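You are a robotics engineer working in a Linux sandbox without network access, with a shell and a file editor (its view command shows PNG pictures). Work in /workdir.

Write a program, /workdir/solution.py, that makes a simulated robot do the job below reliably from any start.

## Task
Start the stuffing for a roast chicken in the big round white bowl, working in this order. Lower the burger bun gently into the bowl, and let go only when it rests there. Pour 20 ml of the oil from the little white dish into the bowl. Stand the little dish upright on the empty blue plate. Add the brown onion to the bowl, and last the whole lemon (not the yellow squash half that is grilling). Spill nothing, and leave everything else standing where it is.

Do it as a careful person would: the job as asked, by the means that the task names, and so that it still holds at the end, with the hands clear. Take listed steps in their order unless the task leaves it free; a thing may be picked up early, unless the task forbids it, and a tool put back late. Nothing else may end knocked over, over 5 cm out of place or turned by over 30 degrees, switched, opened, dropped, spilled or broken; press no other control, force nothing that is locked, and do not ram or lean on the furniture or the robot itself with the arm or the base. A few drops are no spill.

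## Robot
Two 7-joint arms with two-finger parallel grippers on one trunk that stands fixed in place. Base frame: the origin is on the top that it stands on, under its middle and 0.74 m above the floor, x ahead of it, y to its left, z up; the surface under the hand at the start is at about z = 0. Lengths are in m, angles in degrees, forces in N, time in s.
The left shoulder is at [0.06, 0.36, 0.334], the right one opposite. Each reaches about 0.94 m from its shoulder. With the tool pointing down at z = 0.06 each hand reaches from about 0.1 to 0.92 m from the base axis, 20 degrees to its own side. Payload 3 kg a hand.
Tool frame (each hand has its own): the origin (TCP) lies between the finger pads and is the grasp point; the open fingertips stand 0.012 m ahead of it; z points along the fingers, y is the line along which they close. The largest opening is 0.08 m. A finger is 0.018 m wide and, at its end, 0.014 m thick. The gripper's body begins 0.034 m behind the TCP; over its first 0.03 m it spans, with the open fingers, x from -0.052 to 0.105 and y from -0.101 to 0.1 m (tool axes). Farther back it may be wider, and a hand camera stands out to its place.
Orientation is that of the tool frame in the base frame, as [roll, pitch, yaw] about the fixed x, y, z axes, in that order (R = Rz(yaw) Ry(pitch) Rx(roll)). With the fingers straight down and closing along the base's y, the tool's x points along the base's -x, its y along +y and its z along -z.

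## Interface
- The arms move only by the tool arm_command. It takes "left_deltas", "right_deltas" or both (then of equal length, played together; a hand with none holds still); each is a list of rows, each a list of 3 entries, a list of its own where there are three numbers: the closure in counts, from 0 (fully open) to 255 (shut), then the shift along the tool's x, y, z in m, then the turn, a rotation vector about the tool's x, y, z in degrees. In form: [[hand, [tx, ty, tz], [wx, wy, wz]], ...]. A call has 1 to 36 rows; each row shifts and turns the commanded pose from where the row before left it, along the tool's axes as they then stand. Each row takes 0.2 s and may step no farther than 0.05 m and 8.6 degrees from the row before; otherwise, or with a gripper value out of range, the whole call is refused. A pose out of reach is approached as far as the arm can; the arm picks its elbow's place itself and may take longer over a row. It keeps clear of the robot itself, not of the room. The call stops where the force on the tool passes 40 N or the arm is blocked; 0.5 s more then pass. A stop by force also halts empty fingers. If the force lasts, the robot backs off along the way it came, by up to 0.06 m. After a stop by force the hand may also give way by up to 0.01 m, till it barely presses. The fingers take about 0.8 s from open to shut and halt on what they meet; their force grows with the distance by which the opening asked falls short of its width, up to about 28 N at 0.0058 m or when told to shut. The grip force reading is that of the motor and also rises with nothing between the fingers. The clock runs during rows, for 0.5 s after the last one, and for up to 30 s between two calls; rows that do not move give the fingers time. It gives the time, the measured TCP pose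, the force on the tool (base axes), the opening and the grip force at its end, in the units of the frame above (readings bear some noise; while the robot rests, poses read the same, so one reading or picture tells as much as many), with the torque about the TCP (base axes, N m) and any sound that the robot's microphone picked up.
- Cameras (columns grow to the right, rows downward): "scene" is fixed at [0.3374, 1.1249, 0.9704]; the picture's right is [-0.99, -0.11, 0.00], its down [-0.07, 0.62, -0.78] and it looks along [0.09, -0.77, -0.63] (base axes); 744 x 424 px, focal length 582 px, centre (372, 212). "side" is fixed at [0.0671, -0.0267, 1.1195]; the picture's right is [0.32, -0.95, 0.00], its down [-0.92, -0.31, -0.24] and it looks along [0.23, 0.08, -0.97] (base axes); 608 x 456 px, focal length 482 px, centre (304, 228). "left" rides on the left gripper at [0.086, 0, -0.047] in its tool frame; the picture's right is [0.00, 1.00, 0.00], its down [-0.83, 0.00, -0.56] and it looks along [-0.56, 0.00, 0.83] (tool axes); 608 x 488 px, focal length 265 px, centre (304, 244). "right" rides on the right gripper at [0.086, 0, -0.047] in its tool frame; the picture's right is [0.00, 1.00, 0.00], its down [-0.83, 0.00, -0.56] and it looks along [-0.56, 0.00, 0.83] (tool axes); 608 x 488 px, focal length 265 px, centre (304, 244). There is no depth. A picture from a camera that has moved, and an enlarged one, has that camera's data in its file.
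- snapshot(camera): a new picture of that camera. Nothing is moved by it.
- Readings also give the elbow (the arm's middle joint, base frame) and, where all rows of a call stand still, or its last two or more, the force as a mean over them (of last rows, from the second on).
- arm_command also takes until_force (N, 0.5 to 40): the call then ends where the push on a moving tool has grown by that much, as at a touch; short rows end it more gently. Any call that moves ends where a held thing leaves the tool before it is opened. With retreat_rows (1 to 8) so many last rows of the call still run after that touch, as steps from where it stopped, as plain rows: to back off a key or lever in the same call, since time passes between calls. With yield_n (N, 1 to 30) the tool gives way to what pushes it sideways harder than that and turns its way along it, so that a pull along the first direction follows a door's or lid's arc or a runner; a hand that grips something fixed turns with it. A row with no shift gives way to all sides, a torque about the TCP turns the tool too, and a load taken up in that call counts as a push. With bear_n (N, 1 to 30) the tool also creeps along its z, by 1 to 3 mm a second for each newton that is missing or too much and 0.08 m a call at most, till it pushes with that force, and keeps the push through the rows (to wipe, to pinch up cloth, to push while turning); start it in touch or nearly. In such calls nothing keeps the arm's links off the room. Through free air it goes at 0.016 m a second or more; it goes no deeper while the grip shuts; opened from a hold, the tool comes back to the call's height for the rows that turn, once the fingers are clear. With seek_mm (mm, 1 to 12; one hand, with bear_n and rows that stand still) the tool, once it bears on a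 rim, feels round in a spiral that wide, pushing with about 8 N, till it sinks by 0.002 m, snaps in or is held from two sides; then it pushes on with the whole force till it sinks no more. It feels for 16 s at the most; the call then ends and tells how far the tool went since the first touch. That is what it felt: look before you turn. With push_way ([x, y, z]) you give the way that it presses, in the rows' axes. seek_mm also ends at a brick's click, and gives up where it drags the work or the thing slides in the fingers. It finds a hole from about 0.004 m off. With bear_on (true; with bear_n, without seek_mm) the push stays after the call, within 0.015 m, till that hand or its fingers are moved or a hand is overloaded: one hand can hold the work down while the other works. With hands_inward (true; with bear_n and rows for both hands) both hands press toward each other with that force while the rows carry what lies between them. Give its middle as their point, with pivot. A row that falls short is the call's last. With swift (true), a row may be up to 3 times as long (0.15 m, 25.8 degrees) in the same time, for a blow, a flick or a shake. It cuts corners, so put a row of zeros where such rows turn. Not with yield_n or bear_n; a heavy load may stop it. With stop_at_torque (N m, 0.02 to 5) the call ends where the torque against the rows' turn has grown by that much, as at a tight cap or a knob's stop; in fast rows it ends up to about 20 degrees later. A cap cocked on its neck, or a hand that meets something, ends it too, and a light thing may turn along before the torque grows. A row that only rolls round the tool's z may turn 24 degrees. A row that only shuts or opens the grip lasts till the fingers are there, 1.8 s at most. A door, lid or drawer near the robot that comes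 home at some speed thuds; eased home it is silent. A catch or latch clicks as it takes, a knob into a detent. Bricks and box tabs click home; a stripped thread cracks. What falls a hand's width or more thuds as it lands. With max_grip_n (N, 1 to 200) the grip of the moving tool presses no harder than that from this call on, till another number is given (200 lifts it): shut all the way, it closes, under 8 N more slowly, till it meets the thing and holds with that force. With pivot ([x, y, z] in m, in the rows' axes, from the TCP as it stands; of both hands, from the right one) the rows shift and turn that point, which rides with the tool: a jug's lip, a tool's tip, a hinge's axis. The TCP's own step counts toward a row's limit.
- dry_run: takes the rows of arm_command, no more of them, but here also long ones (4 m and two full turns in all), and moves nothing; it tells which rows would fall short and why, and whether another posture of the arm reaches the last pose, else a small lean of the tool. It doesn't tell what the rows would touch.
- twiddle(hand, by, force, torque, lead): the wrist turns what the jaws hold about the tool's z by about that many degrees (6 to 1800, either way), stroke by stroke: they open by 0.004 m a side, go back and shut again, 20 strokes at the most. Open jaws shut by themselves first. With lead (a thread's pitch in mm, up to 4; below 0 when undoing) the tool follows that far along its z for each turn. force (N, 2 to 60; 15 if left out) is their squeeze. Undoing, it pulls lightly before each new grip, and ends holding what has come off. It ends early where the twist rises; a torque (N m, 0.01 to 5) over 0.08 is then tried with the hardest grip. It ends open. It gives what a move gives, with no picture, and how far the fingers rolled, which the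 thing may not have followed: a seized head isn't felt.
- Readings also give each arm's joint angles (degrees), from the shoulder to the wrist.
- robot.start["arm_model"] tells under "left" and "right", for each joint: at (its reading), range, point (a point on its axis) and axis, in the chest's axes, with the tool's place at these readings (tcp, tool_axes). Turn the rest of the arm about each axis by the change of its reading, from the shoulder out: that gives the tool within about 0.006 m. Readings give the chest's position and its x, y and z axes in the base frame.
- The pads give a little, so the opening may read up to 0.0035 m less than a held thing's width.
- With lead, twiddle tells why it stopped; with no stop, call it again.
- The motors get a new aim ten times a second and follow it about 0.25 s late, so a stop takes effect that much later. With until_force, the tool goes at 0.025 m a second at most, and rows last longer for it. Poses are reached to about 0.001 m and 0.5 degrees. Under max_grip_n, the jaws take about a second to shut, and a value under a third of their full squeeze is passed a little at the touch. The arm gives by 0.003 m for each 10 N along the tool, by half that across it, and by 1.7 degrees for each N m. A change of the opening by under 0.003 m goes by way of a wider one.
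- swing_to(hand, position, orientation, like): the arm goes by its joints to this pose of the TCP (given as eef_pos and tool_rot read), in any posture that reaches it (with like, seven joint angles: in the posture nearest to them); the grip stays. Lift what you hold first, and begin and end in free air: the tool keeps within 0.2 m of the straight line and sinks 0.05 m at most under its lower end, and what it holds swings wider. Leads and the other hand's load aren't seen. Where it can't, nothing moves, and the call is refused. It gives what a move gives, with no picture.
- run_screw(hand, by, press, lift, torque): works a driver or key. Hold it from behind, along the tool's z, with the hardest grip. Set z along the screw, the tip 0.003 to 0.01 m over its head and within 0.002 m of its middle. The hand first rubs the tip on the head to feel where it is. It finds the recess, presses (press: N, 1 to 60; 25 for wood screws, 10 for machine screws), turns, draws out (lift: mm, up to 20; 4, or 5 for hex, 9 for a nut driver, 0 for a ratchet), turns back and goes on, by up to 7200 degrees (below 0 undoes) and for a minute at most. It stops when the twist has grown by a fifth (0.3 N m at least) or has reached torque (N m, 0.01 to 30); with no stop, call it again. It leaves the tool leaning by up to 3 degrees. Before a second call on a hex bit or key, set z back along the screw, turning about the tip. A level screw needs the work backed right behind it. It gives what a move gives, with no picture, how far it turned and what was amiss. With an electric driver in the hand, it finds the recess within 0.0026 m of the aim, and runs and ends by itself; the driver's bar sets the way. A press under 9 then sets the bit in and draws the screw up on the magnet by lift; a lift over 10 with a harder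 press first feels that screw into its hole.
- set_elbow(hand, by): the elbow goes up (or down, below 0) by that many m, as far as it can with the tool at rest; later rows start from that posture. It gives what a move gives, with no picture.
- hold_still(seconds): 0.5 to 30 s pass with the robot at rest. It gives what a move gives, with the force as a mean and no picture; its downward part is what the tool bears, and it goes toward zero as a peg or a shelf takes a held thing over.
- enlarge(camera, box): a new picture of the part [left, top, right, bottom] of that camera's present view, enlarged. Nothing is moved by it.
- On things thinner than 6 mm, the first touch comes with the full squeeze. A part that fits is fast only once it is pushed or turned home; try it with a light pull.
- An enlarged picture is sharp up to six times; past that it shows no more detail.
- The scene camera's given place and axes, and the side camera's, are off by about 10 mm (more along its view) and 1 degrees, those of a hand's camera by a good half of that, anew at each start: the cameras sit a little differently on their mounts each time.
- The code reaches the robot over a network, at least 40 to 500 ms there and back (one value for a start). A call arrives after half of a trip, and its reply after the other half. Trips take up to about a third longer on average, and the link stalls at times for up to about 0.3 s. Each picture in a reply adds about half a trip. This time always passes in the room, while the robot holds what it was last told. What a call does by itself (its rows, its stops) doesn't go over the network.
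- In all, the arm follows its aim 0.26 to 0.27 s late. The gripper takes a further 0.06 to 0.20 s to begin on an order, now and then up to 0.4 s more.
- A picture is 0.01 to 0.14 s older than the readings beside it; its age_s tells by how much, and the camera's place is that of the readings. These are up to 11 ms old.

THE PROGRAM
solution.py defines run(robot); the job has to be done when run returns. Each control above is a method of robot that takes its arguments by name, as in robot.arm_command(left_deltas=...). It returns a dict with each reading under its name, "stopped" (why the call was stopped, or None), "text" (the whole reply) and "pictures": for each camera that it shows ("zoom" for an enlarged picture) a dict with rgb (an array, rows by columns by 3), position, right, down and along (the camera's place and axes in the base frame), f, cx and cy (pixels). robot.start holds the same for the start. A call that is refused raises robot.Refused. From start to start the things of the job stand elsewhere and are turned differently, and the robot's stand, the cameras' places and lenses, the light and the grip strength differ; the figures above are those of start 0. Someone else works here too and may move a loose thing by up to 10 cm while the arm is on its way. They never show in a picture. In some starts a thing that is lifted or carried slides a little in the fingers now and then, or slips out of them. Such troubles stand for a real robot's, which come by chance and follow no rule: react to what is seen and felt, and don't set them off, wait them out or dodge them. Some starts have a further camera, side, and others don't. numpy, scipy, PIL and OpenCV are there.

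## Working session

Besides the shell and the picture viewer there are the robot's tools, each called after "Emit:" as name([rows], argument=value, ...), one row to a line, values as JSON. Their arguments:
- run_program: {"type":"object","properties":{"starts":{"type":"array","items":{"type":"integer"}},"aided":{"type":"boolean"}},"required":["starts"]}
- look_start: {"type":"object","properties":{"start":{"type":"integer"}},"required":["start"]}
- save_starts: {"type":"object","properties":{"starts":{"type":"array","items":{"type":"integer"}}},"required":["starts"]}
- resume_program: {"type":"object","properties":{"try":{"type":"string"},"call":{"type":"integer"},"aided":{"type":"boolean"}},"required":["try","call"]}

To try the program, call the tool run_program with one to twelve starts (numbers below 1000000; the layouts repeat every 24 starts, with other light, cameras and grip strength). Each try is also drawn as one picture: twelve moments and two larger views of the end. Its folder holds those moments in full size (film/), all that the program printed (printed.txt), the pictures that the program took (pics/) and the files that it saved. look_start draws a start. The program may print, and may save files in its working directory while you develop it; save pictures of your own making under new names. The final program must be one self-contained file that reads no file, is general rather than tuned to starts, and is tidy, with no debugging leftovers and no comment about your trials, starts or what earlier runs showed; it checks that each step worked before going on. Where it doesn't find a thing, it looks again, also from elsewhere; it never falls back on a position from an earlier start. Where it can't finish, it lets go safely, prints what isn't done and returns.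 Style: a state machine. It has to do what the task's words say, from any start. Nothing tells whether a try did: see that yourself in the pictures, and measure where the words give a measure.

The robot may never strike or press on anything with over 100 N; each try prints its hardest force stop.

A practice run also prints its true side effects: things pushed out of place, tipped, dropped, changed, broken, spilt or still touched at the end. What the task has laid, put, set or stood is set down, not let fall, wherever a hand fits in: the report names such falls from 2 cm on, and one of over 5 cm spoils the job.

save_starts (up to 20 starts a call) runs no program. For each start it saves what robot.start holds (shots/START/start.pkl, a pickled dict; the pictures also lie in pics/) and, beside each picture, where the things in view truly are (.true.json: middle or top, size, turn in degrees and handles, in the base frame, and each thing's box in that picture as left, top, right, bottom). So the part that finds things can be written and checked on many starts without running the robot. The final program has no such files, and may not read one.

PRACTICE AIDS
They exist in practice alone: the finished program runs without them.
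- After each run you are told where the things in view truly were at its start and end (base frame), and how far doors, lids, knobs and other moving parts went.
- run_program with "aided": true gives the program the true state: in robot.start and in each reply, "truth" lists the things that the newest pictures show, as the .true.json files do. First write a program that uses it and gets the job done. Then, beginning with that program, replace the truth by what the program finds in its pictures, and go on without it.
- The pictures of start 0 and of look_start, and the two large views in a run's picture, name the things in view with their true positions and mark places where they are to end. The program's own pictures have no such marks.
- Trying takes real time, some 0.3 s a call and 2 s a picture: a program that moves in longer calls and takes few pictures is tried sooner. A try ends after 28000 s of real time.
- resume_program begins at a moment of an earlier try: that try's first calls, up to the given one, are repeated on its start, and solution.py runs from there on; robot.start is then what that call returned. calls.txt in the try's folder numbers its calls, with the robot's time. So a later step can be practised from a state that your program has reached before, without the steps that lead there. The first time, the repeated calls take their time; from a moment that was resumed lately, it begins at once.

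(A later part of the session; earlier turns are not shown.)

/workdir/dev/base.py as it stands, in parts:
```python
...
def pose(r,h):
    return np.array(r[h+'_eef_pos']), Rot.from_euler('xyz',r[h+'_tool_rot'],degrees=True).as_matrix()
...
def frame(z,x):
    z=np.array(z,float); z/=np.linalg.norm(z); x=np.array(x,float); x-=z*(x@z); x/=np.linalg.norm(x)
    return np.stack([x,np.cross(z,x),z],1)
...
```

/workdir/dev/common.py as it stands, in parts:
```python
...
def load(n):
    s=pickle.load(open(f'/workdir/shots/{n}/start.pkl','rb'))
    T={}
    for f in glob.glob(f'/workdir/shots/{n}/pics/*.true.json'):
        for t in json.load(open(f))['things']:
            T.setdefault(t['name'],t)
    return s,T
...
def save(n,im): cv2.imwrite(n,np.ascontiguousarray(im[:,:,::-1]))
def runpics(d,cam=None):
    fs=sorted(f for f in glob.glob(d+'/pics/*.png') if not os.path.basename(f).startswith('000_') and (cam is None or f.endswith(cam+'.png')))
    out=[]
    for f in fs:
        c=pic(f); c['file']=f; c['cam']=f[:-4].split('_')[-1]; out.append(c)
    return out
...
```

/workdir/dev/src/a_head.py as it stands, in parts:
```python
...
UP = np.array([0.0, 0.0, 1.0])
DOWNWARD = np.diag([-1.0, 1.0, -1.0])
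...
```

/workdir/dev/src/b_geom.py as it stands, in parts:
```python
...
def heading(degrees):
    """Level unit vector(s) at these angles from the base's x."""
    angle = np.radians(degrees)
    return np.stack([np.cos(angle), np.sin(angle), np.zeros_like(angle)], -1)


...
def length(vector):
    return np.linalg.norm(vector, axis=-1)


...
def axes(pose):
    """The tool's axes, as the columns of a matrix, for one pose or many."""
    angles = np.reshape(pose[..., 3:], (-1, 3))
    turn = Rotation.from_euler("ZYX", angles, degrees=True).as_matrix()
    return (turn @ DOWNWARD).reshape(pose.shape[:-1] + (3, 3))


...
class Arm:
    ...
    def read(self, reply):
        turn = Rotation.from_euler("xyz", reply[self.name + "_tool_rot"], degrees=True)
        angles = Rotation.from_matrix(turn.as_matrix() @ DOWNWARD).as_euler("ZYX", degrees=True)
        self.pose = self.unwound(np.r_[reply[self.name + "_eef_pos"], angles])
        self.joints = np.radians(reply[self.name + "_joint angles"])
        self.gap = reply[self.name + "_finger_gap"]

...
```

View /workdir/dev/v.png

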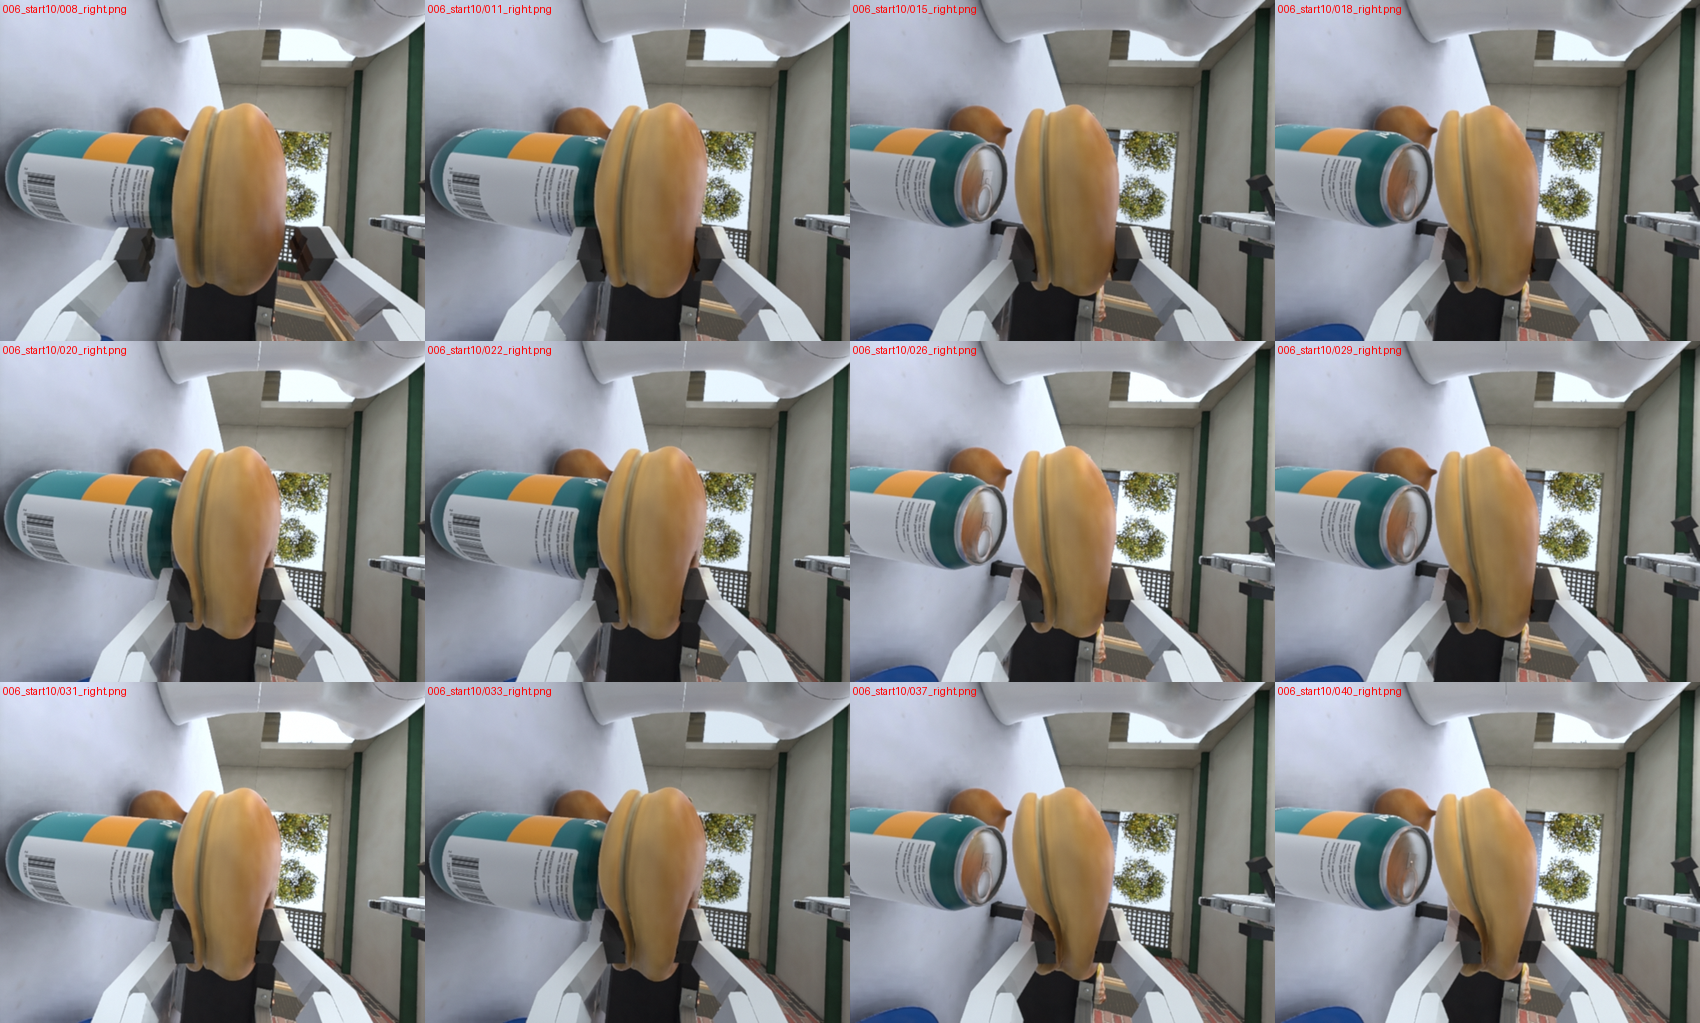

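```bash
cd /workdir && cat > dev/src/c_shapes.py <<'E'


# ---------------------------------------------------------------- the things

class Shape:
    """A solid of revolution, from its outline as (radius, height) in mm."""

    SPAN, GRAIN = 0.2, 0.001

    def __init__(self, outline, lying=False):
        self.outline = np.array(outline) / 1000.0
        self.lying = lying
        self.radius = self.outline[:, 0].max()
        self.seat = self.radius if lying else -self.outline[:, 1].min()
        grid = np.stack(np.meshgrid(np.arange(0, self.SPAN, self.GRAIN),
                                    np.arange(-self.SPAN, self.SPAN, self.GRAIN), indexing="ij"), -1)
        self.table, inside = np.full(grid.shape[:2], np.inf), np.zeros(grid.shape[:2], bool)
        for a, b in zip(self.outline[:-1], self.outline[1:]):
            share = np.clip((grid - a) @ (b - a) / ((b - a) @ (b - a)), 0, 1)
            self.table = np.minimum(self.table, length(grid - a - share[..., None] * (b - a)))
            if a[1] != b[1]:
                crossing = a[0] + (grid[..., 1] - a[1]) * (b[0] - a[0]) / (b[1] - a[1])
                inside ^= ((a[1] > grid[..., 1]) != (b[1] > grid[..., 1])) & (grid[..., 0] < crossing)
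        self.table[inside] *= -1

    def distance(self, offsets, axis):
        """Signed distance from the surface, for points given from the shape's origin."""
        height = (offsets * axis).sum(-1)
        radius = np.sqrt(np.maximum((offsets * offsets).sum(-1) - height ** 2, 0))
        cells = np.stack([radius, height + self.SPAN]) / self.GRAIN
        return ndimage.map_coordinates(self.table, cells, order=1, mode="nearest")


SHAPES = {
    "bun": Shape([(0, -27), (38, -27), (47, -21), (50, -10), (52, 1), (49, 11), (39, 21), (22, 28), (0, 30)]),
    "onion": Shape([(0, -33), (13, -31), (25, -24), (33, -13), (36, 0), (33, 13), (25, 24), (13, 32), (0, 38)]),
    "lemon": Shape([(0, -42), (11, -36), (20, -27), (26, -15), (29, 0), (26, 15), (20, 27), (11, 36), (0, 42)], True),
    "bowl": Shape([(0, 0), (55, 0), (76, 15), (86, 26), (93, 38), (109, 66), (104, 66), (88, 40), (81, 29),
                   (72, 19), (58, 11), (45, 7), (0, 7)]),
    "dish": Shape([(0, 0), (24, 0), (32, 7), (37, 12), (41, 22), (42, 30), (0, 30)]),
    "plate": Shape([(0, 0), (75, 0), (134, 20), (134, 25), (95, 20), (70, 9), (0, 9)]),
}
HUES = {"bun": (14, 42, 0.36), "onion": (14, 38, 0.42), "lemon": (39, 64, 0.5),
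        "plate": (200, 235, 0.38), "dish": (40, 75, 0.19)}       # lowest and highest hue, least saturation
RIMS = {"bowl": (0.1065, 0.065), "dish": (0.0405, 0.030), "plate": (0.134, 0.024)}     # radius, height
FOODS = ("bun", "onion", "lemon")


class Thing:
    """One of the job's things at a place: the middle of a food, the foot of a vessel."""

    def __init__(self, name, at, axis=UP, quality=1.0):
        self.name, self.shape = name, SHAPES[name]
        self.at, self.axis, self.quality = np.array(at, float), np.array(axis, float), quality

    def distance(self, points):
        return self.shape.distance(points - self.at, self.axis)
E
cat > dev/src/d_vision.py <<'E'


# ---------------------------------------------------------------- seeing

class View:
    """A hand camera's picture, balanced on its white and placed with the mount's correction."""

    def __init__(self, picture, correction=np.zeros(3), arm=None):
        self.frame = np.array([picture[key] for key in ("right", "down", "along")])
        self.position = np.array(picture["position"]) + correction @ self.frame
        self.focus, self.middle = picture["f"], np.array([picture["cx"], picture["cy"]]) - 0.5
        self.rgb = cv2.GaussianBlur(np.asarray(picture["rgb"], np.float32), (0, 0), 0.8)
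        most, least = self.rgb.max(2), self.rgb.min(2)
        white = np.median(self.rgb[(least >= 0.7 * most) & (most >= 0.6 * np.percentile(least, 90))], axis=0)
        self.colour = self.rgb / white
        self.hue, self.saturation, self.value = cv2.split(cv2.cvtColor(self.colour, cv2.COLOR_RGB2HSV))
        self.hidden = np.ones(most.shape, np.uint8)
        self.hidden[3:-25, 3:-3] = 0
        if arm is not None:
            for side in (-1, 1):
                finger = [(x, side * (arm.gap / 2 + y), z) for x in (-0.012, 0.012)
                          for y, z in ((-0.002, 0.014), (0.016, 0.014), (-0.002, -0.04), (0.032, -0.04))]
                corners = self.pixels(arm.pose[:3] + finger @ axes(arm.pose).T)
                cv2.fillConvexPoly(self.hidden, cv2.convexHull(corners.astype(np.int32)), 1)

    def pixels(self, points):
        seen = (points - self.position) @ self.frame.T
        return self.middle + self.focus * seen[..., :2] / np.maximum(seen[..., 2:], 1e-3)

    def rays(self, pixels):
        flat = (pixels - self.middle) / self.focus
        rays = np.concatenate([flat, np.ones_like(flat[..., :1])], -1) @ self.frame
        return rays / length(rays)[..., None]

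    def sample(self, image, points, outside=0.0):
        """What the image holds where the points appear."""
        pixels = self.pixels(points)
        return ndimage.map_coordinates(np.asarray(image, np.float32), [pixels[..., 1], pixels[..., 0]],
                                       order=1, cval=outside)

    def shows(self, points):
        return self.sample(self.hidden, points, 1.0) < 0.5

    def mask(self, name):
        """Pixels in that thing's colour."""
        low, high, strength = HUES[name]
        return (self.hue > low) & (self.hue < high) & (self.saturation > strength) & (self.value > 0.2)


def outlines(view, name):
    """For each patch in that food's colour, the rays along its edge."""
    mask = (view.mask(name) & (view.hidden == 0)).astype(np.uint8)
    mask = cv2.morphologyEx(mask, cv2.MORPH_CLOSE, np.ones((5, 5)))
    mask = cv2.morphologyEx(mask, cv2.MORPH_OPEN, np.ones((5, 5)))
    cut = cv2.dilate(view.hidden, np.ones((7, 7)))
    for edge in cv2.findContours(mask, cv2.RETR_EXTERNAL, cv2.CHAIN_APPROX_NONE)[0]:
        if cv2.contourArea(edge) > 200:
            edge = edge[np.linspace(0, len(edge) - 1, 80).astype(int), 0]
            edge = edge[cut[edge[:, 1], edge[:, 0]] == 0]
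            if len(edge) >= 40:
                yield view.rays(edge)


def fit_food(view, name, rays, at, axis, tumbled=False):
    """The food whose silhouette runs along most of these rays; its quality is the share found."""
    shape = SHAPES[name]
    steps = np.linspace(-0.045, 0.045, 19)[:, None, None]
    across = np.cross(axis, UP) if shape.lying else heading(0.0)
    swings = np.array([across, np.cross(axis, across)])[:2 if tumbled else int(shape.lying)]

    def placed(values):
        turned = axis + 20 * values[3:] @ swings
        return Thing(name, values[:3], turned / length(turned))

    def misses(values):
        nearest = rays @ (values[:3] - view.position)
        return placed(values).distance(view.position + (nearest[:, None] + steps) * rays).min(0)

    values = np.r_[at, np.zeros(len(swings))]
    for scale in (0.005, 0.0015):
        values = least_squares(misses, values, loss="cauchy", f_scale=scale, max_nfev=25).x
    thing = placed(values)
    sight = thing.at - view.position
    close = np.abs(misses(values)) < 0.002 + 0.003 * length(sight)
    side = np.cross(sight, view.frame[0])
    around = np.arctan2(rays[close] @ side * length(sight), rays[close] @ np.cross(sight, side))
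    thing.quality = len(set(np.floor(around * 8 / np.pi))) / 16
    return thing


def find_foods(view, name):
    """All patches of a picture that have this food's colour, shape and size."""
    shape, found = SHAPES[name], []
    for rays in outlines(view, name):
        sight = rays.mean(0) / length(rays.mean(0))
        spread = np.median(length(rays - sight))
        at = view.position + sight * (shape.radius + shape.outline[-1, 1]) / 2 / spread
        if not -0.15 < at[2] < 0.3:
            continue
        axis = UP
        if shape.lying:
            level = view.position + rays * (at[2] - view.position[2]) / rays[:, 2:]
            axis = np.linalg.svd(level - level.mean(0))[2][0]
        thing = fit_food(view, name, rays, at, axis)
        if thing.quality >= 0.55:
            found.append(thing)
    return found
E
cat > dev/lib.py <<'E'
import sys,glob; sys.path.insert(0,'/workdir/dev')
from common import *
load_=load; pic_=pic; save_=save; tile_=tile
exec(''.join(open(f).read() for f in sorted(glob.glob('/workdir/dev/src/*.py'))))
TN={'bun':'burger bun','onion':'onion','lemon':'lemon','bowl':'white vegetable bowl','dish':'white oil dish','plate':'blue meat plate'}
CAM=np.array([[0,1,0],[-0.8259,0,-0.5638],[-0.5638,0,0.8259]])
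class FakeArm:
    def __init__(s,c,gap=0.08):
        F=np.array([c['right'],c['down'],c['along']]); R=F.T@CAM
        s.pose=np.r_[c['position']-R@[0.086,0,-0.047],Rotation.from_matrix(R@DOWNWARD).as_euler('ZYX',degrees=True)]; s.gap=gap
def truth(n):
    s,T=load_(n%24); G={k:np.array(T[v]['centre']) for k,v in TN.items() if v in T}
    for k in ('bowl','dish','plate'):
        if k in G: G[k][2]=0
    G['onion'][2]=.033
    return G,T
np.set_printoptions(precision=4,suppress=True,linewidth=180)
E
cat > dev/t3.py <<'E'
exec(open('/workdir/dev/lib.py').read())
import time
for d in sorted(glob.glob('runs/013_*'))[:3]:
    n=int(d.split('start')[1]); G,T=truth(n)
    for c in runpics(d):
        t=time.time(); v=View(c,arm=FakeArm(c)); o=''
        for name in FOODS:
            for f in find_foods(v,name):
                e=(f.at-G[name])*1000
                o+=f" | {name} q{f.quality:.2f} "+(f"{e.round().astype(int)}" if length(e)<50 else f"X z={f.at[2]:.2f}")
        print(n,c['cam'][0],'%.2fs'%(time.time()-t),o)
E
python3 dev/t3.py
```

```text
25 l 0.44s  | bun q0.75 [-3 -7  9] | onion q0.75 X z=0.26 | lemon q0.94 X z=0.12 | lemon q0.62 [-27 -22 -32]
25 r 0.14s  | lemon q0.94 X z=0.01
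25 l 0.16s  | bun q1.00 [-8 -3  1] | onion q1.00 X z=0.26 | lemon q1.00 [-17  -4 -22]
25 r 0.10s  | lemon q0.81 X z=-0.01
25 l 0.22s  | bun q1.00 [-5 -6  0] | bun q1.00 X z=-0.21 | onion q1.00 X z=0.26 | onion q1.00 [ -8   6 -28] | lemon q1.00 X z=0.09 | lemon q1.00 [-10 -14 -19]
25 r 0.17s  | bun q0.56 [-1  4 -7] | onion q0.56 X z=0.26 | lemon q1.00 [ -5  13 -24]
25 l 0.32s  | bun q0.69 X z=0.13 | bun q1.00 X z=-0.23 | bun q1.00 [-1 -7  8] | onion q0.69 X z=0.23 | onion q1.00 [ -5  -6 -33] | onion q1.00 X z=0.26 | lemon q0.88 X z=0.15 | lemon q1.00 [ -6 -25 -17]
25 r 0.23s  | bun q1.00 X z=-0.20 | bun q1.00 [-1 -1 -6] | onion q1.00 [ -7  28 -37] | onion q1.00 X z=0.25 | lemon q1.00 [-13   6 -33]
26 l 0.32s  | bun q0.81 X z=0.13 | bun q0.62 [ -1  -4 -13] | onion q0.81 X z=0.22 | onion q0.56 X z=0.24 | lemon q0.94 X z=-0.02 | lemon q0.88 X z=0.13
26 r 0.16s  | lemon q1.00 X z=0.05 | lemon q1.00 [-15  -5 -22]
26 l 0.16s  | bun q1.00 [ 0 -3 -9] | onion q1.00 X z=0.25 | lemon q1.00 [  0 -17 -35] | lemon q0.75 X z=0.06
26 r 0.13s  | lemon q0.75 X z=-0.02 | lemon q1.00 [-10   8 -26]
26 l 0.29s  | bun q0.56 X z=0.15 | bun q1.00 [  0  -6 -10] | bun q1.00 X z=-0.23 | onion q1.00 X z=0.25 | onion q1.00 [  0   4 -36] | lemon q0.94 X z=0.11
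26 r 0.13s  | bun q0.75 [-3 -7  0] | onion q0.75 X z=0.26 | lemon q1.00 [ -1  -8 -20]
26 l 0.32s  | bun q0.94 X z=0.14 | bun q1.00 X z=-0.24 | bun q1.00 [ 2 -4 -9] | onion q1.00 X z=0.25 | onion q1.00 [ -4  -4 -47] | onion q1.00 X z=0.25 | lemon q0.81 X z=0.15
26 r 0.32s  | bun q1.00 X z=-0.20 | bun q1.00 [ 0 -9  1] | onion q1.00 [ -8   7 -28] | onion q1.00 X z=0.25 | lemon q1.00 X z=0.06 | lemon q1.00 [ -3 -21 -21]
28 l 0.32s  | bun q0.88 X z=0.13 | bun q1.00 [ 2  3 -2] | onion q0.81 X z=0.22 | onion q1.00 X z=0.25 | lemon q1.00 [ -7 -20 -42] | lemon q0.81 X z=0.14
28 r 0.23s  | lemon q0.94 X z=0.00 | lemon q1.00 [  1  26 -22]
28 l 0.21s  | bun q1.00 [ 3  0 -2] | bun q1.00 X z=-0.21 | onion q1.00 X z=0.25 | onion q1.00 [ -1  10 -27] | lemon q1.00 [  4  -5 -26]
28 r 0.09s  | lemon q1.00 [ 15  27 -22]
28 l 0.26s  | bun q1.00 [ 3 -2 -4] | bun q1.00 X z=-0.23 | onion q1.00 X z=0.26 | onion q1.00 [  0   3 -30] | lemon q0.75 [  5 -12 -24] | lemon q1.00 X z=0.10
28 r 0.18s  | onion q0.69 X z=0.27 | lemon q1.00 [  8  21 -22]
28 l 0.36s  | bun q0.81 X z=0.14 | bun q1.00 [ 0  2 -1] | bun q1.00 X z=-0.22 | onion q1.00 X z=0.24 | onion q1.00 X z=0.25 | onion q1.00 [ -5  -3 -33] | lemon q0.94 X z=0.14 | lemon q1.00 [  0 -16 -23]
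28 r 0.20s  | bun q0.94 [-1 12  2] | onion q0.94 X z=0.26 | lemon q1.00 [ -6  13 -34]
```

```bash
cd /workdir && python3 - <<'E'
s=open('dev/src/d_vision.py').read()
a=s.index('def outlines'); b=s.index('def fit_food')
s=s[:a]+'''def outlines(view, name):
    """For each patch in that food's colour, the rays along its edge."""
    coloured = view.mask(name) & (view.hidden == 0)
    mask = cv2.morphologyEx(coloured.astype(np.uint8), cv2.MORPH_CLOSE, np.ones((5, 5)))
    mask = cv2.morphologyEx(mask, cv2.MORPH_OPEN, np.ones((5, 5)))
    cut = cv2.dilate(view.hidden, np.ones((7, 7)))
    warmth = view.colour[..., 0] - view.colour[..., 2]
    steps = np.linspace(-3, 4, 15)
    for edge in cv2.findContours(mask, cv2.RETR_EXTERNAL, cv2.CHAIN_APPROX_NONE)[0]:
        patch = cv2.drawContours(np.zeros_like(mask), [edge], 0, 1, cv2.FILLED) > 0
        if patch.sum() < 200 or coloured[patch].mean() < 0.85 or np.median(warmth[patch]) < WARMTH[name]:
            continue
        edge = edge[np.linspace(0, len(edge), 80, endpoint=False).astype(int), 0]
        along = np.roll(edge, -2, 0) - np.roll(edge, 2, 0)
        outward = along[:, ::-1] * [-1, 1] / (length(along)[:, None] + 1e-6)
        lines = edge[:, None] + steps[:, None] * outward[:, None]
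        fall = np.maximum(-np.gradient(ndimage.map_coordinates(warmth, lines.T[::-1], order=1).T, axis=1), 1e-4)
        sharp = edge + outward * (fall ** 3 @ steps / (fall ** 3).sum(1))[:, None]
        sharp = sharp[cut[edge[:, 1], edge[:, 0]] == 0]
        if len(sharp) >= 40:
            yield view.rays(sharp)


'''+s[b:]
open('dev/src/d_vision.py','w').write(s)
s=open('dev/src/c_shapes.py').read()
s=s.replace('RIMS = {','WARMTH = {"bun": 0.35, "onion": 0.25, "lemon": 0.55}              # least red over blue, as a share of white\nRIMS = {')
open('dev/src/c_shapes.py','w').write(s)
E
cat > dev/t3.py <<'E'
exec(open('/workdir/dev/lib.py').read())
import time,collections
E=collections.defaultdict(list); X=[]
for d in sorted(glob.glob('runs/01[23]_*')):
    n=int(d.split('start')[1]); G,T=truth(n); cnt=collections.Counter()
    for c in runpics(d):
        v=View(c,arm=FakeArm(c))
        for name in FOODS:
            for f in find_foods(v,name):
                e=(f.at-G[name])*1000
                if length(e)<50: E[name].append(np.r_[e,f.quality]); cnt[name]+=1
                elif -0.03<f.at[2]<(0.2 if name=='bun' else .14): X.append((n,name,f.at.round(2).tolist(),f.quality))
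    print(n,dict(cnt))
for k,v in E.items(): print(k,np.percentile(v,[5,50,95],axis=0).T.round(2).tolist())
for x in X: print(x)
E
python3 dev/t3.py
```

```text
15 {'bun': 5, 'lemon': 5, 'onion': 3}
22 {'bun': 5, 'lemon': 4, 'onion': 5}
25 {'bun': 6, 'lemon': 7, 'onion': 3}
26 {'bun': 6, 'lemon': 6, 'onion': 4}
28 {'bun': 5, 'lemon': 8, 'onion': 3}
31 {'lemon': 8, 'bun': 4, 'onion': 3}
32 {'bun': 6, 'lemon': 8, 'onion': 3}
33 {'bun': 5, 'lemon': 6, 'onion': 2}
36 {'bun': 6, 'lemon': 6, 'onion': 2}
37 {'bun': 6, 'lemon': 6, 'onion': 4}
40 {'lemon': 6, 'bun': 4, 'onion': 3}
41 {'bun': 6, 'lemon': 5, 'onion': 4}
bun [[-8.2, 0.93, 7.33], [-12.96, -0.69, 9.13], [-4.45, 9.3, 20.11], [0.62, 1.0, 1.0]]
lemon [[-9.41, 0.26, 6.86], [-11.58, -1.51, 10.58], [-15.02, 5.48, 11.72], [0.75, 1.0, 1.0]]
onion [[-10.35, 1.26, 7.94], [-10.91, -3.51, 9.07], [-12.95, 0.61, 11.27], [0.62, 1.0, 1.0]]
(15, 'lemon', [0.53, 0.58, 0.09], 1.0)
(15, 'bun', [0.71, 0.69, 0.13], 0.6875)
(15, 'lemon', [0.6, 0.55, 0.09], 1.0)
(15, 'bun', [0.66, 0.62, 0.15], 0.9375)
(22, 'bun', [0.62, 0.42, 0.16], 0.875)
(22, 'lemon', [0.58, 0.32, 0.12], 0.875)
(22, 'bun', [0.69, 0.4, 0.15], 0.625)
(22, 'bun', [0.64, 0.36, 0.19], 0.625)
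(22, 'lemon', [0.56, 0.22, 0.13], 0.9375)
(22, 'onion', [0.64, 0.73, 0.03], 0.8125)
(22, 'lemon', [0.54, 0.48, 0.04], 1.0)
(25, 'lemon', [0.52, 0.48, 0.1], 0.875)
(25, 'lemon', [0.6, 0.52, 0.07], 1.0)
(25, 'bun', [0.69, 0.57, 0.13], 0.6875)
(25, 'lemon', [0.57, 0.43, 0.12], 0.875)
(26, 'bun', [0.57, 0.56, 0.12], 0.9375)
(26, 'lemon', [0.47, 0.41, 0.11], 0.8125)
(26, 'lemon', [0.52, 0.54, 0.04], 0.6875)
(26, 'lemon', [0.53, 0.43, 0.09], 0.9375)
(26, 'bun', [0.61, 0.5, 0.14], 1.0)
(26, 'lemon', [0.51, 0.37, 0.13], 0.75)
(26, 'lemon', [0.49, 0.59, 0.03], 1.0)
(28, 'bun', [0.64, 0.55, 0.14], 0.75)
(28, 'lemon', [0.54, 0.42, 0.12], 0.8125)
(28, 'lemon', [0.61, 0.45, 0.08], 1.0)
(28, 'bun', [0.68, 0.51, 0.13], 0.9375)
(28, 'lemon', [0.57, 0.38, 0.13], 0.75)
(31, 'lemon', [0.46, 0.5, 0.1], 0.9375)
(31, 'lemon', [0.53, 0.52, 0.08], 1.0)
(31, 'lemon', [0.49, 0.7, 0.01], 1.0)
(32, 'bun', [0.57, 0.57, 0.12], 0.9375)
(32, 'lemon', [0.47, 0.42, 0.11], 0.8125)
(32, 'lemon', [0.52, 0.56, 0.04], 0.5625)
(32, 'lemon', [0.53, 0.45, 0.08], 0.9375)
(32, 'bun', [0.61, 0.51, 0.13], 0.875)
(32, 'lemon', [0.51, 0.39, 0.12], 0.8125)
(32, 'lemon', [0.48, 0.62, 0.01], 1.0)
(33, 'lemon', [0.52, 0.57, 0.07], 1.0)
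(33, 'lemon', [0.61, 0.61, 0.05], 1.0)
(33, 'lemon', [0.57, 0.5, 0.1], 0.875)
(36, 'bun', [0.58, 0.59, 0.12], 0.875)
(36, 'lemon', [0.47, 0.44, 0.12], 0.875)
(36, 'lemon', [0.54, 0.45, 0.1], 0.9375)
(36, 'bun', [0.61, 0.52, 0.15], 0.875)
(36, 'lemon', [0.48, 0.62, 0.03], 1.0)
(37, 'bun', [0.57, 0.53, 0.14], 0.75)
(37, 'lemon', [0.47, 0.41, 0.1], 0.8125)
(37, 'lemon', [0.5, 0.47, 0.11], 0.5625)
(37, 'bun', [0.61, 0.54, 0.15], 0.625)
(37, 'lemon', [0.53, 0.43, 0.08], 0.9375)
(37, 'bun', [0.62, 0.5, 0.12], 1.0)
(37, 'lemon', [0.51, 0.37, 0.11], 0.75)
(37, 'lemon', [0.49, 0.61, 0.02], 1.0)
(40, 'lemon', [0.45, 0.51, 0.1], 0.9375)
(40, 'lemon', [0.53, 0.53, 0.09], 1.0)
(40, 'bun', [0.53, 0.73, 0.19], 0.6875)
(40, 'lemon', [0.49, 0.44, 0.13], 0.875)
(40, 'lemon', [0.49, 0.71, 0.03], 0.8125)
(41, 'bun', [0.64, 0.42, 0.14], 0.9375)
(41, 'lemon', [0.54, 0.29, 0.13], 0.875)
(41, 'lemon', [0.6, 0.38, 0.06], 1.0)
(41, 'bun', [0.72, 0.44, 0.11], 0.875)
(41, 'bun', [0.67, 0.38, 0.15], 0.875)
(41, 'lemon', [0.61, 0.24, 0.06], 0.75)
```

```bash
cd /workdir && python3 - <<'E'
s=open('dev/src/d_vision.py').read()
s=s.replace('''        sharp = sharp[cut[edge[:, 1], edge[:, 0]] == 0]
        if len(sharp) >= 40:
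''','''        sharp = sharp[cut[edge[:, 1], edge[:, 0]] == 0]
        beside = ndimage.map_coordinates(view.value, (edge + 6 * outward).T[::-1], order=0, mode="nearest")
        on_grill = np.mean(beside < 0.35) > 0.6
        if len(sharp) >= 40 and not on_grill:
''')
s+='''

def fit_vessel(view, name, at):
    """The standing vessel whose rim shows near this place; its quality is the share of rim found."""
    radius, height = RIMS[name]
    spokes = heading(np.arange(0.0, 360.0, 4.0))
    grain = max(0.0012, length(at - view.position) / view.focus * 0.8)
    steps = np.linspace(-6, 6, 37) * grain
    centre = np.r_[at[:2], height]
    for _ in range(3):
        points = centre + (radius + steps)[:, None] * spokes[:, None]
        if name == "plate":
            marks = -ndimage.gaussian_filter1d(view.sample(view.saturation, points), 3, order=1) * 3
        else:
            marks = -ndimage.gaussian_filter1d(view.sample(view.colour[..., 1], points), 3, order=2) * 9
        marks *= np.exp(-(steps / grain / 7) ** 2)
        usable = view.shows(points[:, 18]) & (marks.max(1) > 0.003)
        if usable.sum() < 25:
            return Thing(name, at, quality=0.0)
        out, slopes = steps[marks.argmax(1)][usable], np.c_[spokes[usable, :2], np.ones(usable.sum())]
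        fit = least_squares(lambda v: np.r_[slopes @ v - out, v[2]], np.zeros(3), loss="cauchy", f_scale=grain)
        centre[:2] += fit.x[:2]
    close = np.abs(fit.fun[:-1]) < 0.6 * grain + 0.015 * radius
    return Thing(name, np.r_[centre[:2], 0.0], quality=close.sum() / len(spokes))


def coloured_as(view, thing):
    """Whether a vessel shows its own colours: blue, white, or white round oil."""
    radius, height = RIMS[thing.name]
    spokes = heading(np.arange(0.0, 360.0, 10.0))

    def share(mask, size, z):
        points = thing.at + z * UP + size * radius * spokes
        return np.sum((view.sample(mask, points) > 0.5) & view.shows(points)) / max(12, view.shows(points).sum())

    white = (view.saturation < 0.2) & (view.value > 0.55)
    if thing.name == "plate":
        return share(view.mask("plate"), 0.9, height) > 0.6
    if thing.name == "bowl":
        return share(white, 0.95, height) > 0.6
    return share(white, 1.0, height) > 0.6 and share(view.mask("dish"), 0.35, 0.022) > 0.6


def find_vessels(view, name):
    """All circles of this vessel's size and colours in a picture."""
    radius, height = RIMS[name]
    cell = radius / 16 if name == "dish" else 0.004
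    xs, ys = np.arange(0.0, 0.95, cell), np.arange(-0.85, 0.7, cell)
    plane = np.stack(np.meshgrid(xs, ys, [height], indexing="ij"), -1)[:, :, 0]
    blur = max(0.3, 0.4 * cell * view.focus / view.position[2])
    flat = view.sample(cv2.GaussianBlur(view.colour[..., 1], (0, 0), blur), plane)
    dx, dy = np.gradient(flat)
    seen = ndimage.binary_erosion(view.shows(plane), iterations=2)
    grain = (dx + 1j * dy) ** 2 / (dx ** 2 + dy ** 2 + 0.012 ** 2) * seen
    span = np.arange(-int(radius / cell) - 4, int(radius / cell) + 5)
    offsets = span[:, None] + 1j * span
    ring = np.exp(-(np.abs(offsets) - radius / cell) ** 2 / 2)
    ring = ring / ring.sum() * np.exp(2j * np.angle(offsets))
    votes = sum(cv2.filter2D(part(grain), -1, part(ring), borderType=cv2.BORDER_CONSTANT) for part in (np.real, np.imag))
    peaks = np.argwhere((votes > 0.2) & (votes == ndimage.maximum_filter(votes, 15)))
    found = []
    for i, j in peaks[np.argsort(-votes[tuple(peaks.T)])][:20]:
        guess = Thing(name, [xs[i], ys[j], 0.0])
        if coloured_as(view, guess):
            thing = fit_vessel(view, name, guess.at)
            if thing.quality >= 0.45:
                found.append(thing)
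    return found


def find(view, name):
    return find_foods(view, name) if name in FOODS else find_vessels(view, name)
'''
open('dev/src/d_vision.py','w').write(s)
E
cat > dev/t3.py <<'E'
exec(open('/workdir/dev/lib.py').read())
import time,collections
E=collections.defaultdict(list); X=[]; TT=collections.Counter(); D={}
for d in sorted(glob.glob('runs/01[23]_*')):
    n=int(d.split('start')[1]); G,T=truth(n); cnt=collections.Counter()
    for c in runpics(d):
        v=View(c,arm=FakeArm(c))
        for name in SHAPES:
            t=time.time(); F=find(v,name); TT[name]+=(time.time()-t)/96
            for f in F:
                e=(f.at-G[name])*1000
                if length(e)<(50 if name in FOODS else 25): E[name].append(np.r_[e,f.quality]); cnt[name]+=1; D.setdefault((n,c['cam']),[]).append((name,v.position,v.frame,f.at,G[name],f.quality))
                elif -0.03<f.at[2]<(0.2 if name=='bun' else .14): X.append((n,name,f.at.round(2).tolist(),round(f.quality,2),c['file'][-13:]))
    print(n,dict(sorted(cnt.items())))
for k,v in E.items(): print(k,'%.2fs'%TT[k],np.percentile(v,[5,50,95],axis=0).T.round(2).tolist())
for x in X: print(x)
pickle.dump(D,open('dev/det.pkl','wb'))
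E
python3 dev/t3.py
```

```text
15 {'bowl': 6, 'bun': 5, 'dish': 3, 'lemon': 5, 'onion': 3, 'plate': 6}
22 {'bowl': 4, 'bun': 5, 'dish': 2, 'lemon': 4, 'onion': 5, 'plate': 7}
25 {'bowl': 6, 'bun': 6, 'dish': 5, 'lemon': 7, 'onion': 3, 'plate': 6}
26 {'bowl': 6, 'bun': 6, 'dish': 4, 'lemon': 6, 'onion': 4, 'plate': 6}
28 {'bowl': 6, 'bun': 5, 'dish': 6, 'lemon': 8, 'onion': 3, 'plate': 6}
31 {'bowl': 7, 'bun': 4, 'dish': 4, 'lemon': 8, 'onion': 3, 'plate': 5}
32 {'bowl': 6, 'bun': 6, 'dish': 4, 'lemon': 8, 'onion': 3, 'plate': 6}
33 {'bowl': 7, 'bun': 5, 'dish': 7, 'lemon': 6, 'onion': 2, 'plate': 5}
36 {'bowl': 6, 'bun': 6, 'dish': 5, 'lemon': 6, 'onion': 2, 'plate': 6}
37 {'bowl': 6, 'bun': 6, 'dish': 4, 'lemon': 6, 'onion': 4, 'plate': 6}
40 {'bowl': 8, 'bun': 4, 'dish': 8, 'lemon': 6, 'onion': 3, 'plate': 6}
41 {'bowl': 6, 'bun': 6, 'dish': 4, 'lemon': 5, 'onion': 4, 'plate': 6}
bun 0.07s [[-8.2, 0.93, 7.33], [-12.96, -0.69, 9.13], [-4.45, 9.3, 20.11], [0.62, 1.0, 1.0]]
lemon 0.04s [[-9.41, 0.26, 6.86], [-11.58, -1.51, 10.58], [-15.02, 5.48, 11.72], [0.75, 1.0, 1.0]]
bowl 0.29s [[-12.37, -1.8, 4.81], [-9.56, 0.81, 11.33], [0.0, 0.0, 0.0], [0.63, 0.9, 0.99]]
plate 0.12s [[-9.8, 1.18, 9.48], [-10.91, -0.79, 12.32], [0.0, 0.0, 0.0], [0.62, 0.96, 1.0]]
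onion 0.06s [[-10.35, 1.26, 7.94], [-10.91, -3.51, 9.07], [-12.95, 0.61, 11.27], [0.62, 1.0, 1.0]]
dish 0.24s [[-12.43, 0.12, 5.86], [-8.77, 1.85, 12.67], [0.0, 0.0, 0.0], [0.78, 1.0, 1.0]]
(15, 'bowl', [0.65, -0.07, 0.0], np.float64(0.46), '/002_left.png')
(15, 'bun', [0.71, 0.69, 0.13], 0.69, '/009_left.png')
(15, 'bun', [0.66, 0.62, 0.15], 0.94, '/013_left.png')
(22, 'bun', [0.62, 0.42, 0.16], 0.88, '/002_left.png')
(22, 'bowl', [0.59, -0.3, 0.0], np.float64(0.68), '/002_left.png')
(22, 'bun', [0.69, 0.4, 0.15], 0.62, '/009_left.png')
(22, 'bowl', [0.56, -0.22, 0.0], np.float64(0.48), '/009_left.png')
(22, 'dish', [0.37, -0.26, 0.0], np.float64(0.59), '010_right.png')
(22, 'bun', [0.64, 0.36, 0.19], 0.62, '/013_left.png')
(22, 'onion', [0.64, 0.73, 0.03], 0.81, '014_right.png')
(22, 'dish', [0.36, -0.27, 0.0], np.float64(0.63), '014_right.png')
(25, 'dish', [0.26, 0.07, 0.0], np.float64(0.48), '/009_left.png')
(26, 'bun', [0.57, 0.56, 0.12], 0.94, '/002_left.png')
(26, 'bowl', [0.82, 0.22, 0.0], np.float64(0.48), '/006_left.png')
(26, 'dish', [0.41, -0.22, 0.0], np.float64(0.46), '/006_left.png')
(26, 'bowl', [0.07, -0.7, 0.0], np.float64(0.47), '007_right.png')
(26, 'dish', [0.42, -0.23, 0.0], np.float64(0.63), '010_right.png')
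(26, 'dish', [0.42, -0.23, 0.0], np.float64(0.49), '014_right.png')
(28, 'bun', [0.64, 0.55, 0.14], 0.75, '/002_left.png')
(28, 'dish', [0.45, -0.07, 0.0], np.float64(0.46), '007_right.png')
(28, 'bowl', [0.28, -0.65, 0.0], np.float64(0.49), '010_right.png')
(28, 'dish', [0.45, -0.08, 0.0], np.float64(0.52), '010_right.png')
(28, 'bun', [0.68, 0.51, 0.13], 0.94, '/013_left.png')
(28, 'dish', [0.44, -0.08, 0.0], np.float64(0.62), '014_right.png')
(31, 'dish', [0.42, -0.08, 0.0], np.float64(0.6), '/006_left.png')
(32, 'bun', [0.57, 0.57, 0.12], 0.94, '/002_left.png')
(32, 'dish', [0.35, -0.14, 0.0], np.float64(0.48), '/002_left.png')
(32, 'lemon', [0.52, 0.56, 0.04], 0.56, '/006_left.png')
(32, 'dish', [0.35, -0.17, 0.0], np.float64(0.47), '/006_left.png')
(32, 'bowl', [0.26, -0.65, 0.0], np.float64(0.48), '010_right.png')
(32, 'dish', [0.35, -0.18, 0.0], np.float64(0.56), '010_right.png')
(32, 'bun', [0.61, 0.51, 0.13], 0.88, '/013_left.png')
(32, 'dish', [0.35, -0.18, 0.0], np.float64(0.49), '014_right.png')
(33, 'dish', [0.85, -0.52, 0.0], np.float64(0.57), '003_right.png')
(33, 'bowl', [0.38, -0.72, 0.0], np.float64(0.48), '010_right.png')
(33, 'dish', [0.27, 0.1, 0.0], np.float64(0.63), '/012_left.png')
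(36, 'bun', [0.58, 0.59, 0.12], 0.88, '/002_left.png')
(36, 'dish', [0.31, -0.19, 0.0], np.float64(0.47), '/006_left.png')
(36, 'bowl', [0.17, -0.69, 0.0], np.float64(0.48), '007_right.png')
(36, 'bun', [0.61, 0.52, 0.15], 0.88, '/013_left.png')
(36, 'dish', [0.29, -0.2, 0.0], np.float64(0.51), '014_right.png')
(37, 'bun', [0.57, 0.53, 0.14], 0.75, '/002_left.png')
(37, 'bun', [0.61, 0.54, 0.15], 0.62, '/009_left.png')
(37, 'bowl', [0.27, -0.66, 0.0], np.float64(0.48), '010_right.png')
(37, 'dish', [0.4, -0.21, 0.0], np.float64(0.63), '010_right.png')
(37, 'dish', [0.4, -0.22, 0.0], np.float64(0.49), '014_right.png')
(40, 'bowl', [0.15, -0.62, 0.0], np.float64(0.46), '010_right.png')
(40, 'bun', [0.53, 0.73, 0.19], 0.69, '/013_left.png')
(41, 'bun', [0.64, 0.42, 0.14], 0.94, '/002_left.png')
(41, 'dish', [0.38, -0.29, 0.0], np.float64(0.49), '/006_left.png')
(41, 'bun', [0.72, 0.44, 0.11], 0.88, '/009_left.png')
(41, 'dish', [0.38, -0.3, 0.0], np.float64(0.46), '010_right.png')
(41, 'bun', [0.67, 0.38, 0.15], 0.88, '/013_left.png')
(41, 'dish', [0.38, -0.27, 0.0], np.float64(0.47), '014_right.png')
```

```bash
cd /workdir && cat > dev/t4.py <<'E'
exec(open('/workdir/dev/lib.py').read())
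D=pickle.load(open('dev/det.pkl','rb')); M={}
for k,L in sorted(D.items()):
    P=[];O=[];W=[]
    for name,pos,F,at,g,q in L:
        if q<.75: continue
        h=RIMS[name][1] if name in RIMS else 0
        P.append(F@(g+h*UP-pos)); O.append(F@(at+h*UP-pos)); W.append(1.0 if name in('dish','plate','bowl') else .5)
    P,O,W=map(np.array,(P,O,W)); O/=length(O)[:,None]
    def res(v):
        d=Rotation.from_rotvec(v[3:]).inv().apply(P-v[:3]); d/=length(d)[:,None]
        return ((d-O)*W[:,None]).ravel()
    r=least_squares(res,np.zeros(6),loss='soft_l1',f_scale=.003); M[k]=r.x
    cov=np.linalg.inv(r.jac.T@r.jac)*np.mean(r.fun**2)*1.5
    print(k,len(P),(r.x[:3]*1000).round(1),np.degrees(r.x[3:]).round(2),'rms px %.2f'%(265*np.sqrt(np.mean(r.fun**2)*3)),'sd',(np.sqrt(np.diag(cov))[:3]*1000).round(1))
print(np.mean(list(M.values()),0),np.std(list(M.values()),0))
pickle.dump(M,open('dev/mount.pkl','wb'))
k=min(M,key=lambda k:length(M[k][:3]+0.1*np.cross(M[k][3:],[0,0,1])*-1) if k[1]=='left' else 9); print(k)
P=runpics(glob.glob(f'runs/01[23]_start{k[0]}')[0],k[1]); m=np.max([p['rgb'] for p in P],0)
S=8; x0,y0=130,315
im=cv2.resize(m[y0:y0+100,x0:x0+100],None,fx=S,fy=S,interpolation=cv2.INTER_CUBIC)
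im2=cv2.resize(m[y0:y0+100,608-x0-100:608-x0],None,fx=S,fy=S,interpolation=cv2.INTER_CUBIC)
out=np.hstack([im,im2]); out=(255*(out/255)**.6).astype(np.uint8)
for g in range(0,100,10):
    cv2.putText(out,str(x0+g),(g*S,12),0,.4,(255,0,0)); cv2.putText(out,str(608-x0-100+g),(800+g*S,12),0,.4,(255,0,0)); cv2.putText(out,str(y0+g),(0,g*S+10),0,.4,(255,0,0))
    for h in range(0,200,10): cv2.circle(out,(h*S,g*S),1,(255,0,0),-1)
save('dev/v.png',out)
E
python3 dev/t4.py
```

```text
(15, 'left') 15 [-0.8 -0.2  6.1] [ 0.02 -0.59  0.11] rms px 0.49 sd [1.4 2.  0.8]
(15, 'right') 9 [ 0.6  2.1 -3.1] [-0.83 -0.62 -0.09] rms px 0.35 sd [2.2 1.9 0.7]
(22, 'left') 8 [ 3.9  5.  19.7] [0.36 0.29 0.2 ] rms px 0.21 sd [1.4 1.1 0.5]
(22, 'right') 17 [-9.   2.4  1.7] [ 0.49 -0.08  0.22] rms px 0.41 sd [1.3 1.4 0.6]
(25, 'left') 15 [4.6 2.8 2.9] [0.09 0.53 0.11] rms px 0.43 sd [1.3 2.  0.6]
(25, 'right') 11 [-2.1  7.5 -3.1] [ 0.24  0.4  -0.42] rms px 0.41 sd [2.1 1.8 1.3]
(26, 'left') 14 [ 8.7  1.6 -4.6] [ 0.61 -0.72 -0.58] rms px 0.36 sd [1.  2.  0.6]
(26, 'right') 15 [3.5 1.9 4.9] [-0.33  0.8   0.22] rms px 0.38 sd [1.2 1.5 0.6]
(28, 'left') 18 [ 0.5 -1.4 -1.6] [ 0.17 -0.2  -0.6 ] rms px 0.34 sd [0.9 1.3 0.5]
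(28, 'right') 13 [-7.2  1.1 -3.4] [ 0.53 -0.41 -0.6 ] rms px 0.35 sd [1.4 1.5 0.5]
(31, 'left') 14 [0.2 7.1 6.6] [0.42 0.37 0.23] rms px 0.39 sd [1.3 2.  0.6]
(31, 'right') 15 [-0.3  4.5 -3.9] [0.31 0.19 0.47] rms px 0.29 sd [0.9 1.1 0.4]
(32, 'left') 16 [-0.5 -3.4 -7.1] [-0.74 -0.52  0.01] rms px 0.37 sd [1.  1.6 0.6]
(32, 'right') 14 [-3.6 -0.4 -6.8] [-0.22 -0.01  0.41] rms px 0.37 sd [1.5 1.6 0.6]
(33, 'left') 17 [ 2.5  7.4 -0.8] [0.25 0.23 0.41] rms px 0.33 sd [0.8 1.4 0.4]
(33, 'right') 11 [-1.5  0.1  5. ] [ 0.35  0.06 -0.  ] rms px 0.27 sd [1.3 1.1 0.6]
(36, 'left') 15 [-5.6 -1.6  5.1] [ 0.16 -0.87 -0.38] rms px 0.39 sd [1.1 1.7 0.7]
(36, 'right') 11 [-3.9  3.7  6.8] [0.35 0.54 0.12] rms px 0.38 sd [1.9 2.  0.8]
(37, 'left') 14 [  6.6   1.2 -13.7] [ 0.4  -0.1   0.06] rms px 0.34 sd [1.  1.8 0.6]
(37, 'right') 13 [-2.7 -1.2 -2.9] [0.01 0.26 0.32] rms px 0.33 sd [1.4 1.3 0.5]
(40, 'left') 16 [ 2.8 11.   7.8] [-0.48 -0.48 -0.3 ] rms px 0.39 sd [1.1 1.7 0.6]
(40, 'right') 13 [0.2 5.3 5.8] [ 0.64 -0.02 -0.28] rms px 0.39 sd [1.8 1.7 1.1]
(41, 'left') 11 [-3.5 -4.8 -1.6] [ 0.36  0.32 -0.15] rms px 0.50 sd [2.5 2.4 1. ]
(41, 'right') 15 [ 0.6  4.5 -1.6] [ 0.49  0.13 -0.11] rms px 0.42 sd [1.3 1.6 0.6]
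[-0.0002  0.0023  0.0008  0.0026 -0.0004 -0.0005] [0.0041 0.0037 0.0066 0.0069 0.0076 0.0056]
(28, 'left')
```

View /workdir/dev/v.png

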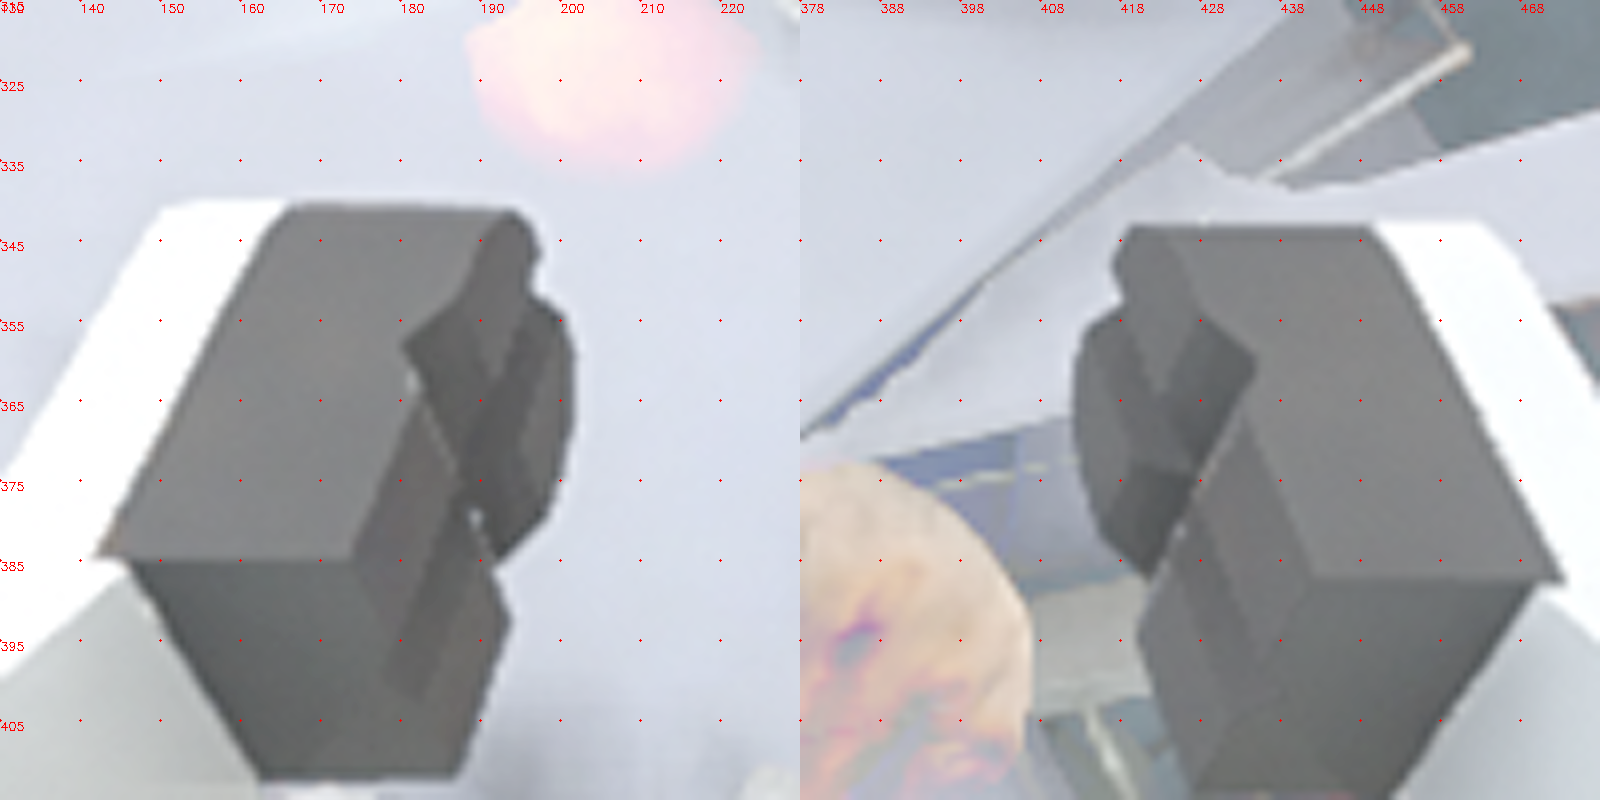

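```bash
cd /workdir && cat > dev/t5.py <<'E'
exec(open('/workdir/dev/lib.py').read())
M=pickle.load(open('dev/mount.pkl','rb'))
m=M[(28,'left')]
C=np.array([0.086,0,-0.047])
L=[(142,384.5,.009),(166,340.5,.009),(194,341,.009),(201.5,360,-.005),(187,412.5,-.009),(162,412.5,-.009),(146,385,.008)]
Rr=[(473.5,387.5,.009),(450,343,.009),(419.5,343,.009),(412,362,-.005),(427,415,-.009),(452,415,-.009),(469.5,388,.008)]
for l in (L,Rr):
  for u,v,x in l:
    d=Rotation.from_rotvec(m[3:]).apply([(u-304)/265.3,(v-244)/265.3,1])@CAM; o=C+m[:3]@CAM
    print(((o+d*(x-o[0])/d[0])*1000).round(1),end=' ')
  print()
E
python3 dev/t5.py
```

```text
[  9.  -47.5  -6.2] [  9.  -47.    8.9] [  9.  -37.3   8.9] [ -5.  -38.3  10.6] [ -9.  -38.5  -6. ] [ -9.  -46.9  -6.1] [  8.  -46.8  -5.8] 
[ 9.  50.9 -5.9] [ 9.  50.7  9.3] [ 9.  40.2  9.1] [-5.  41.4 10.8] [-9.  42.  -5.8] [-9.  50.4 -5.7] [ 8.  50.2 -5.5] 
```

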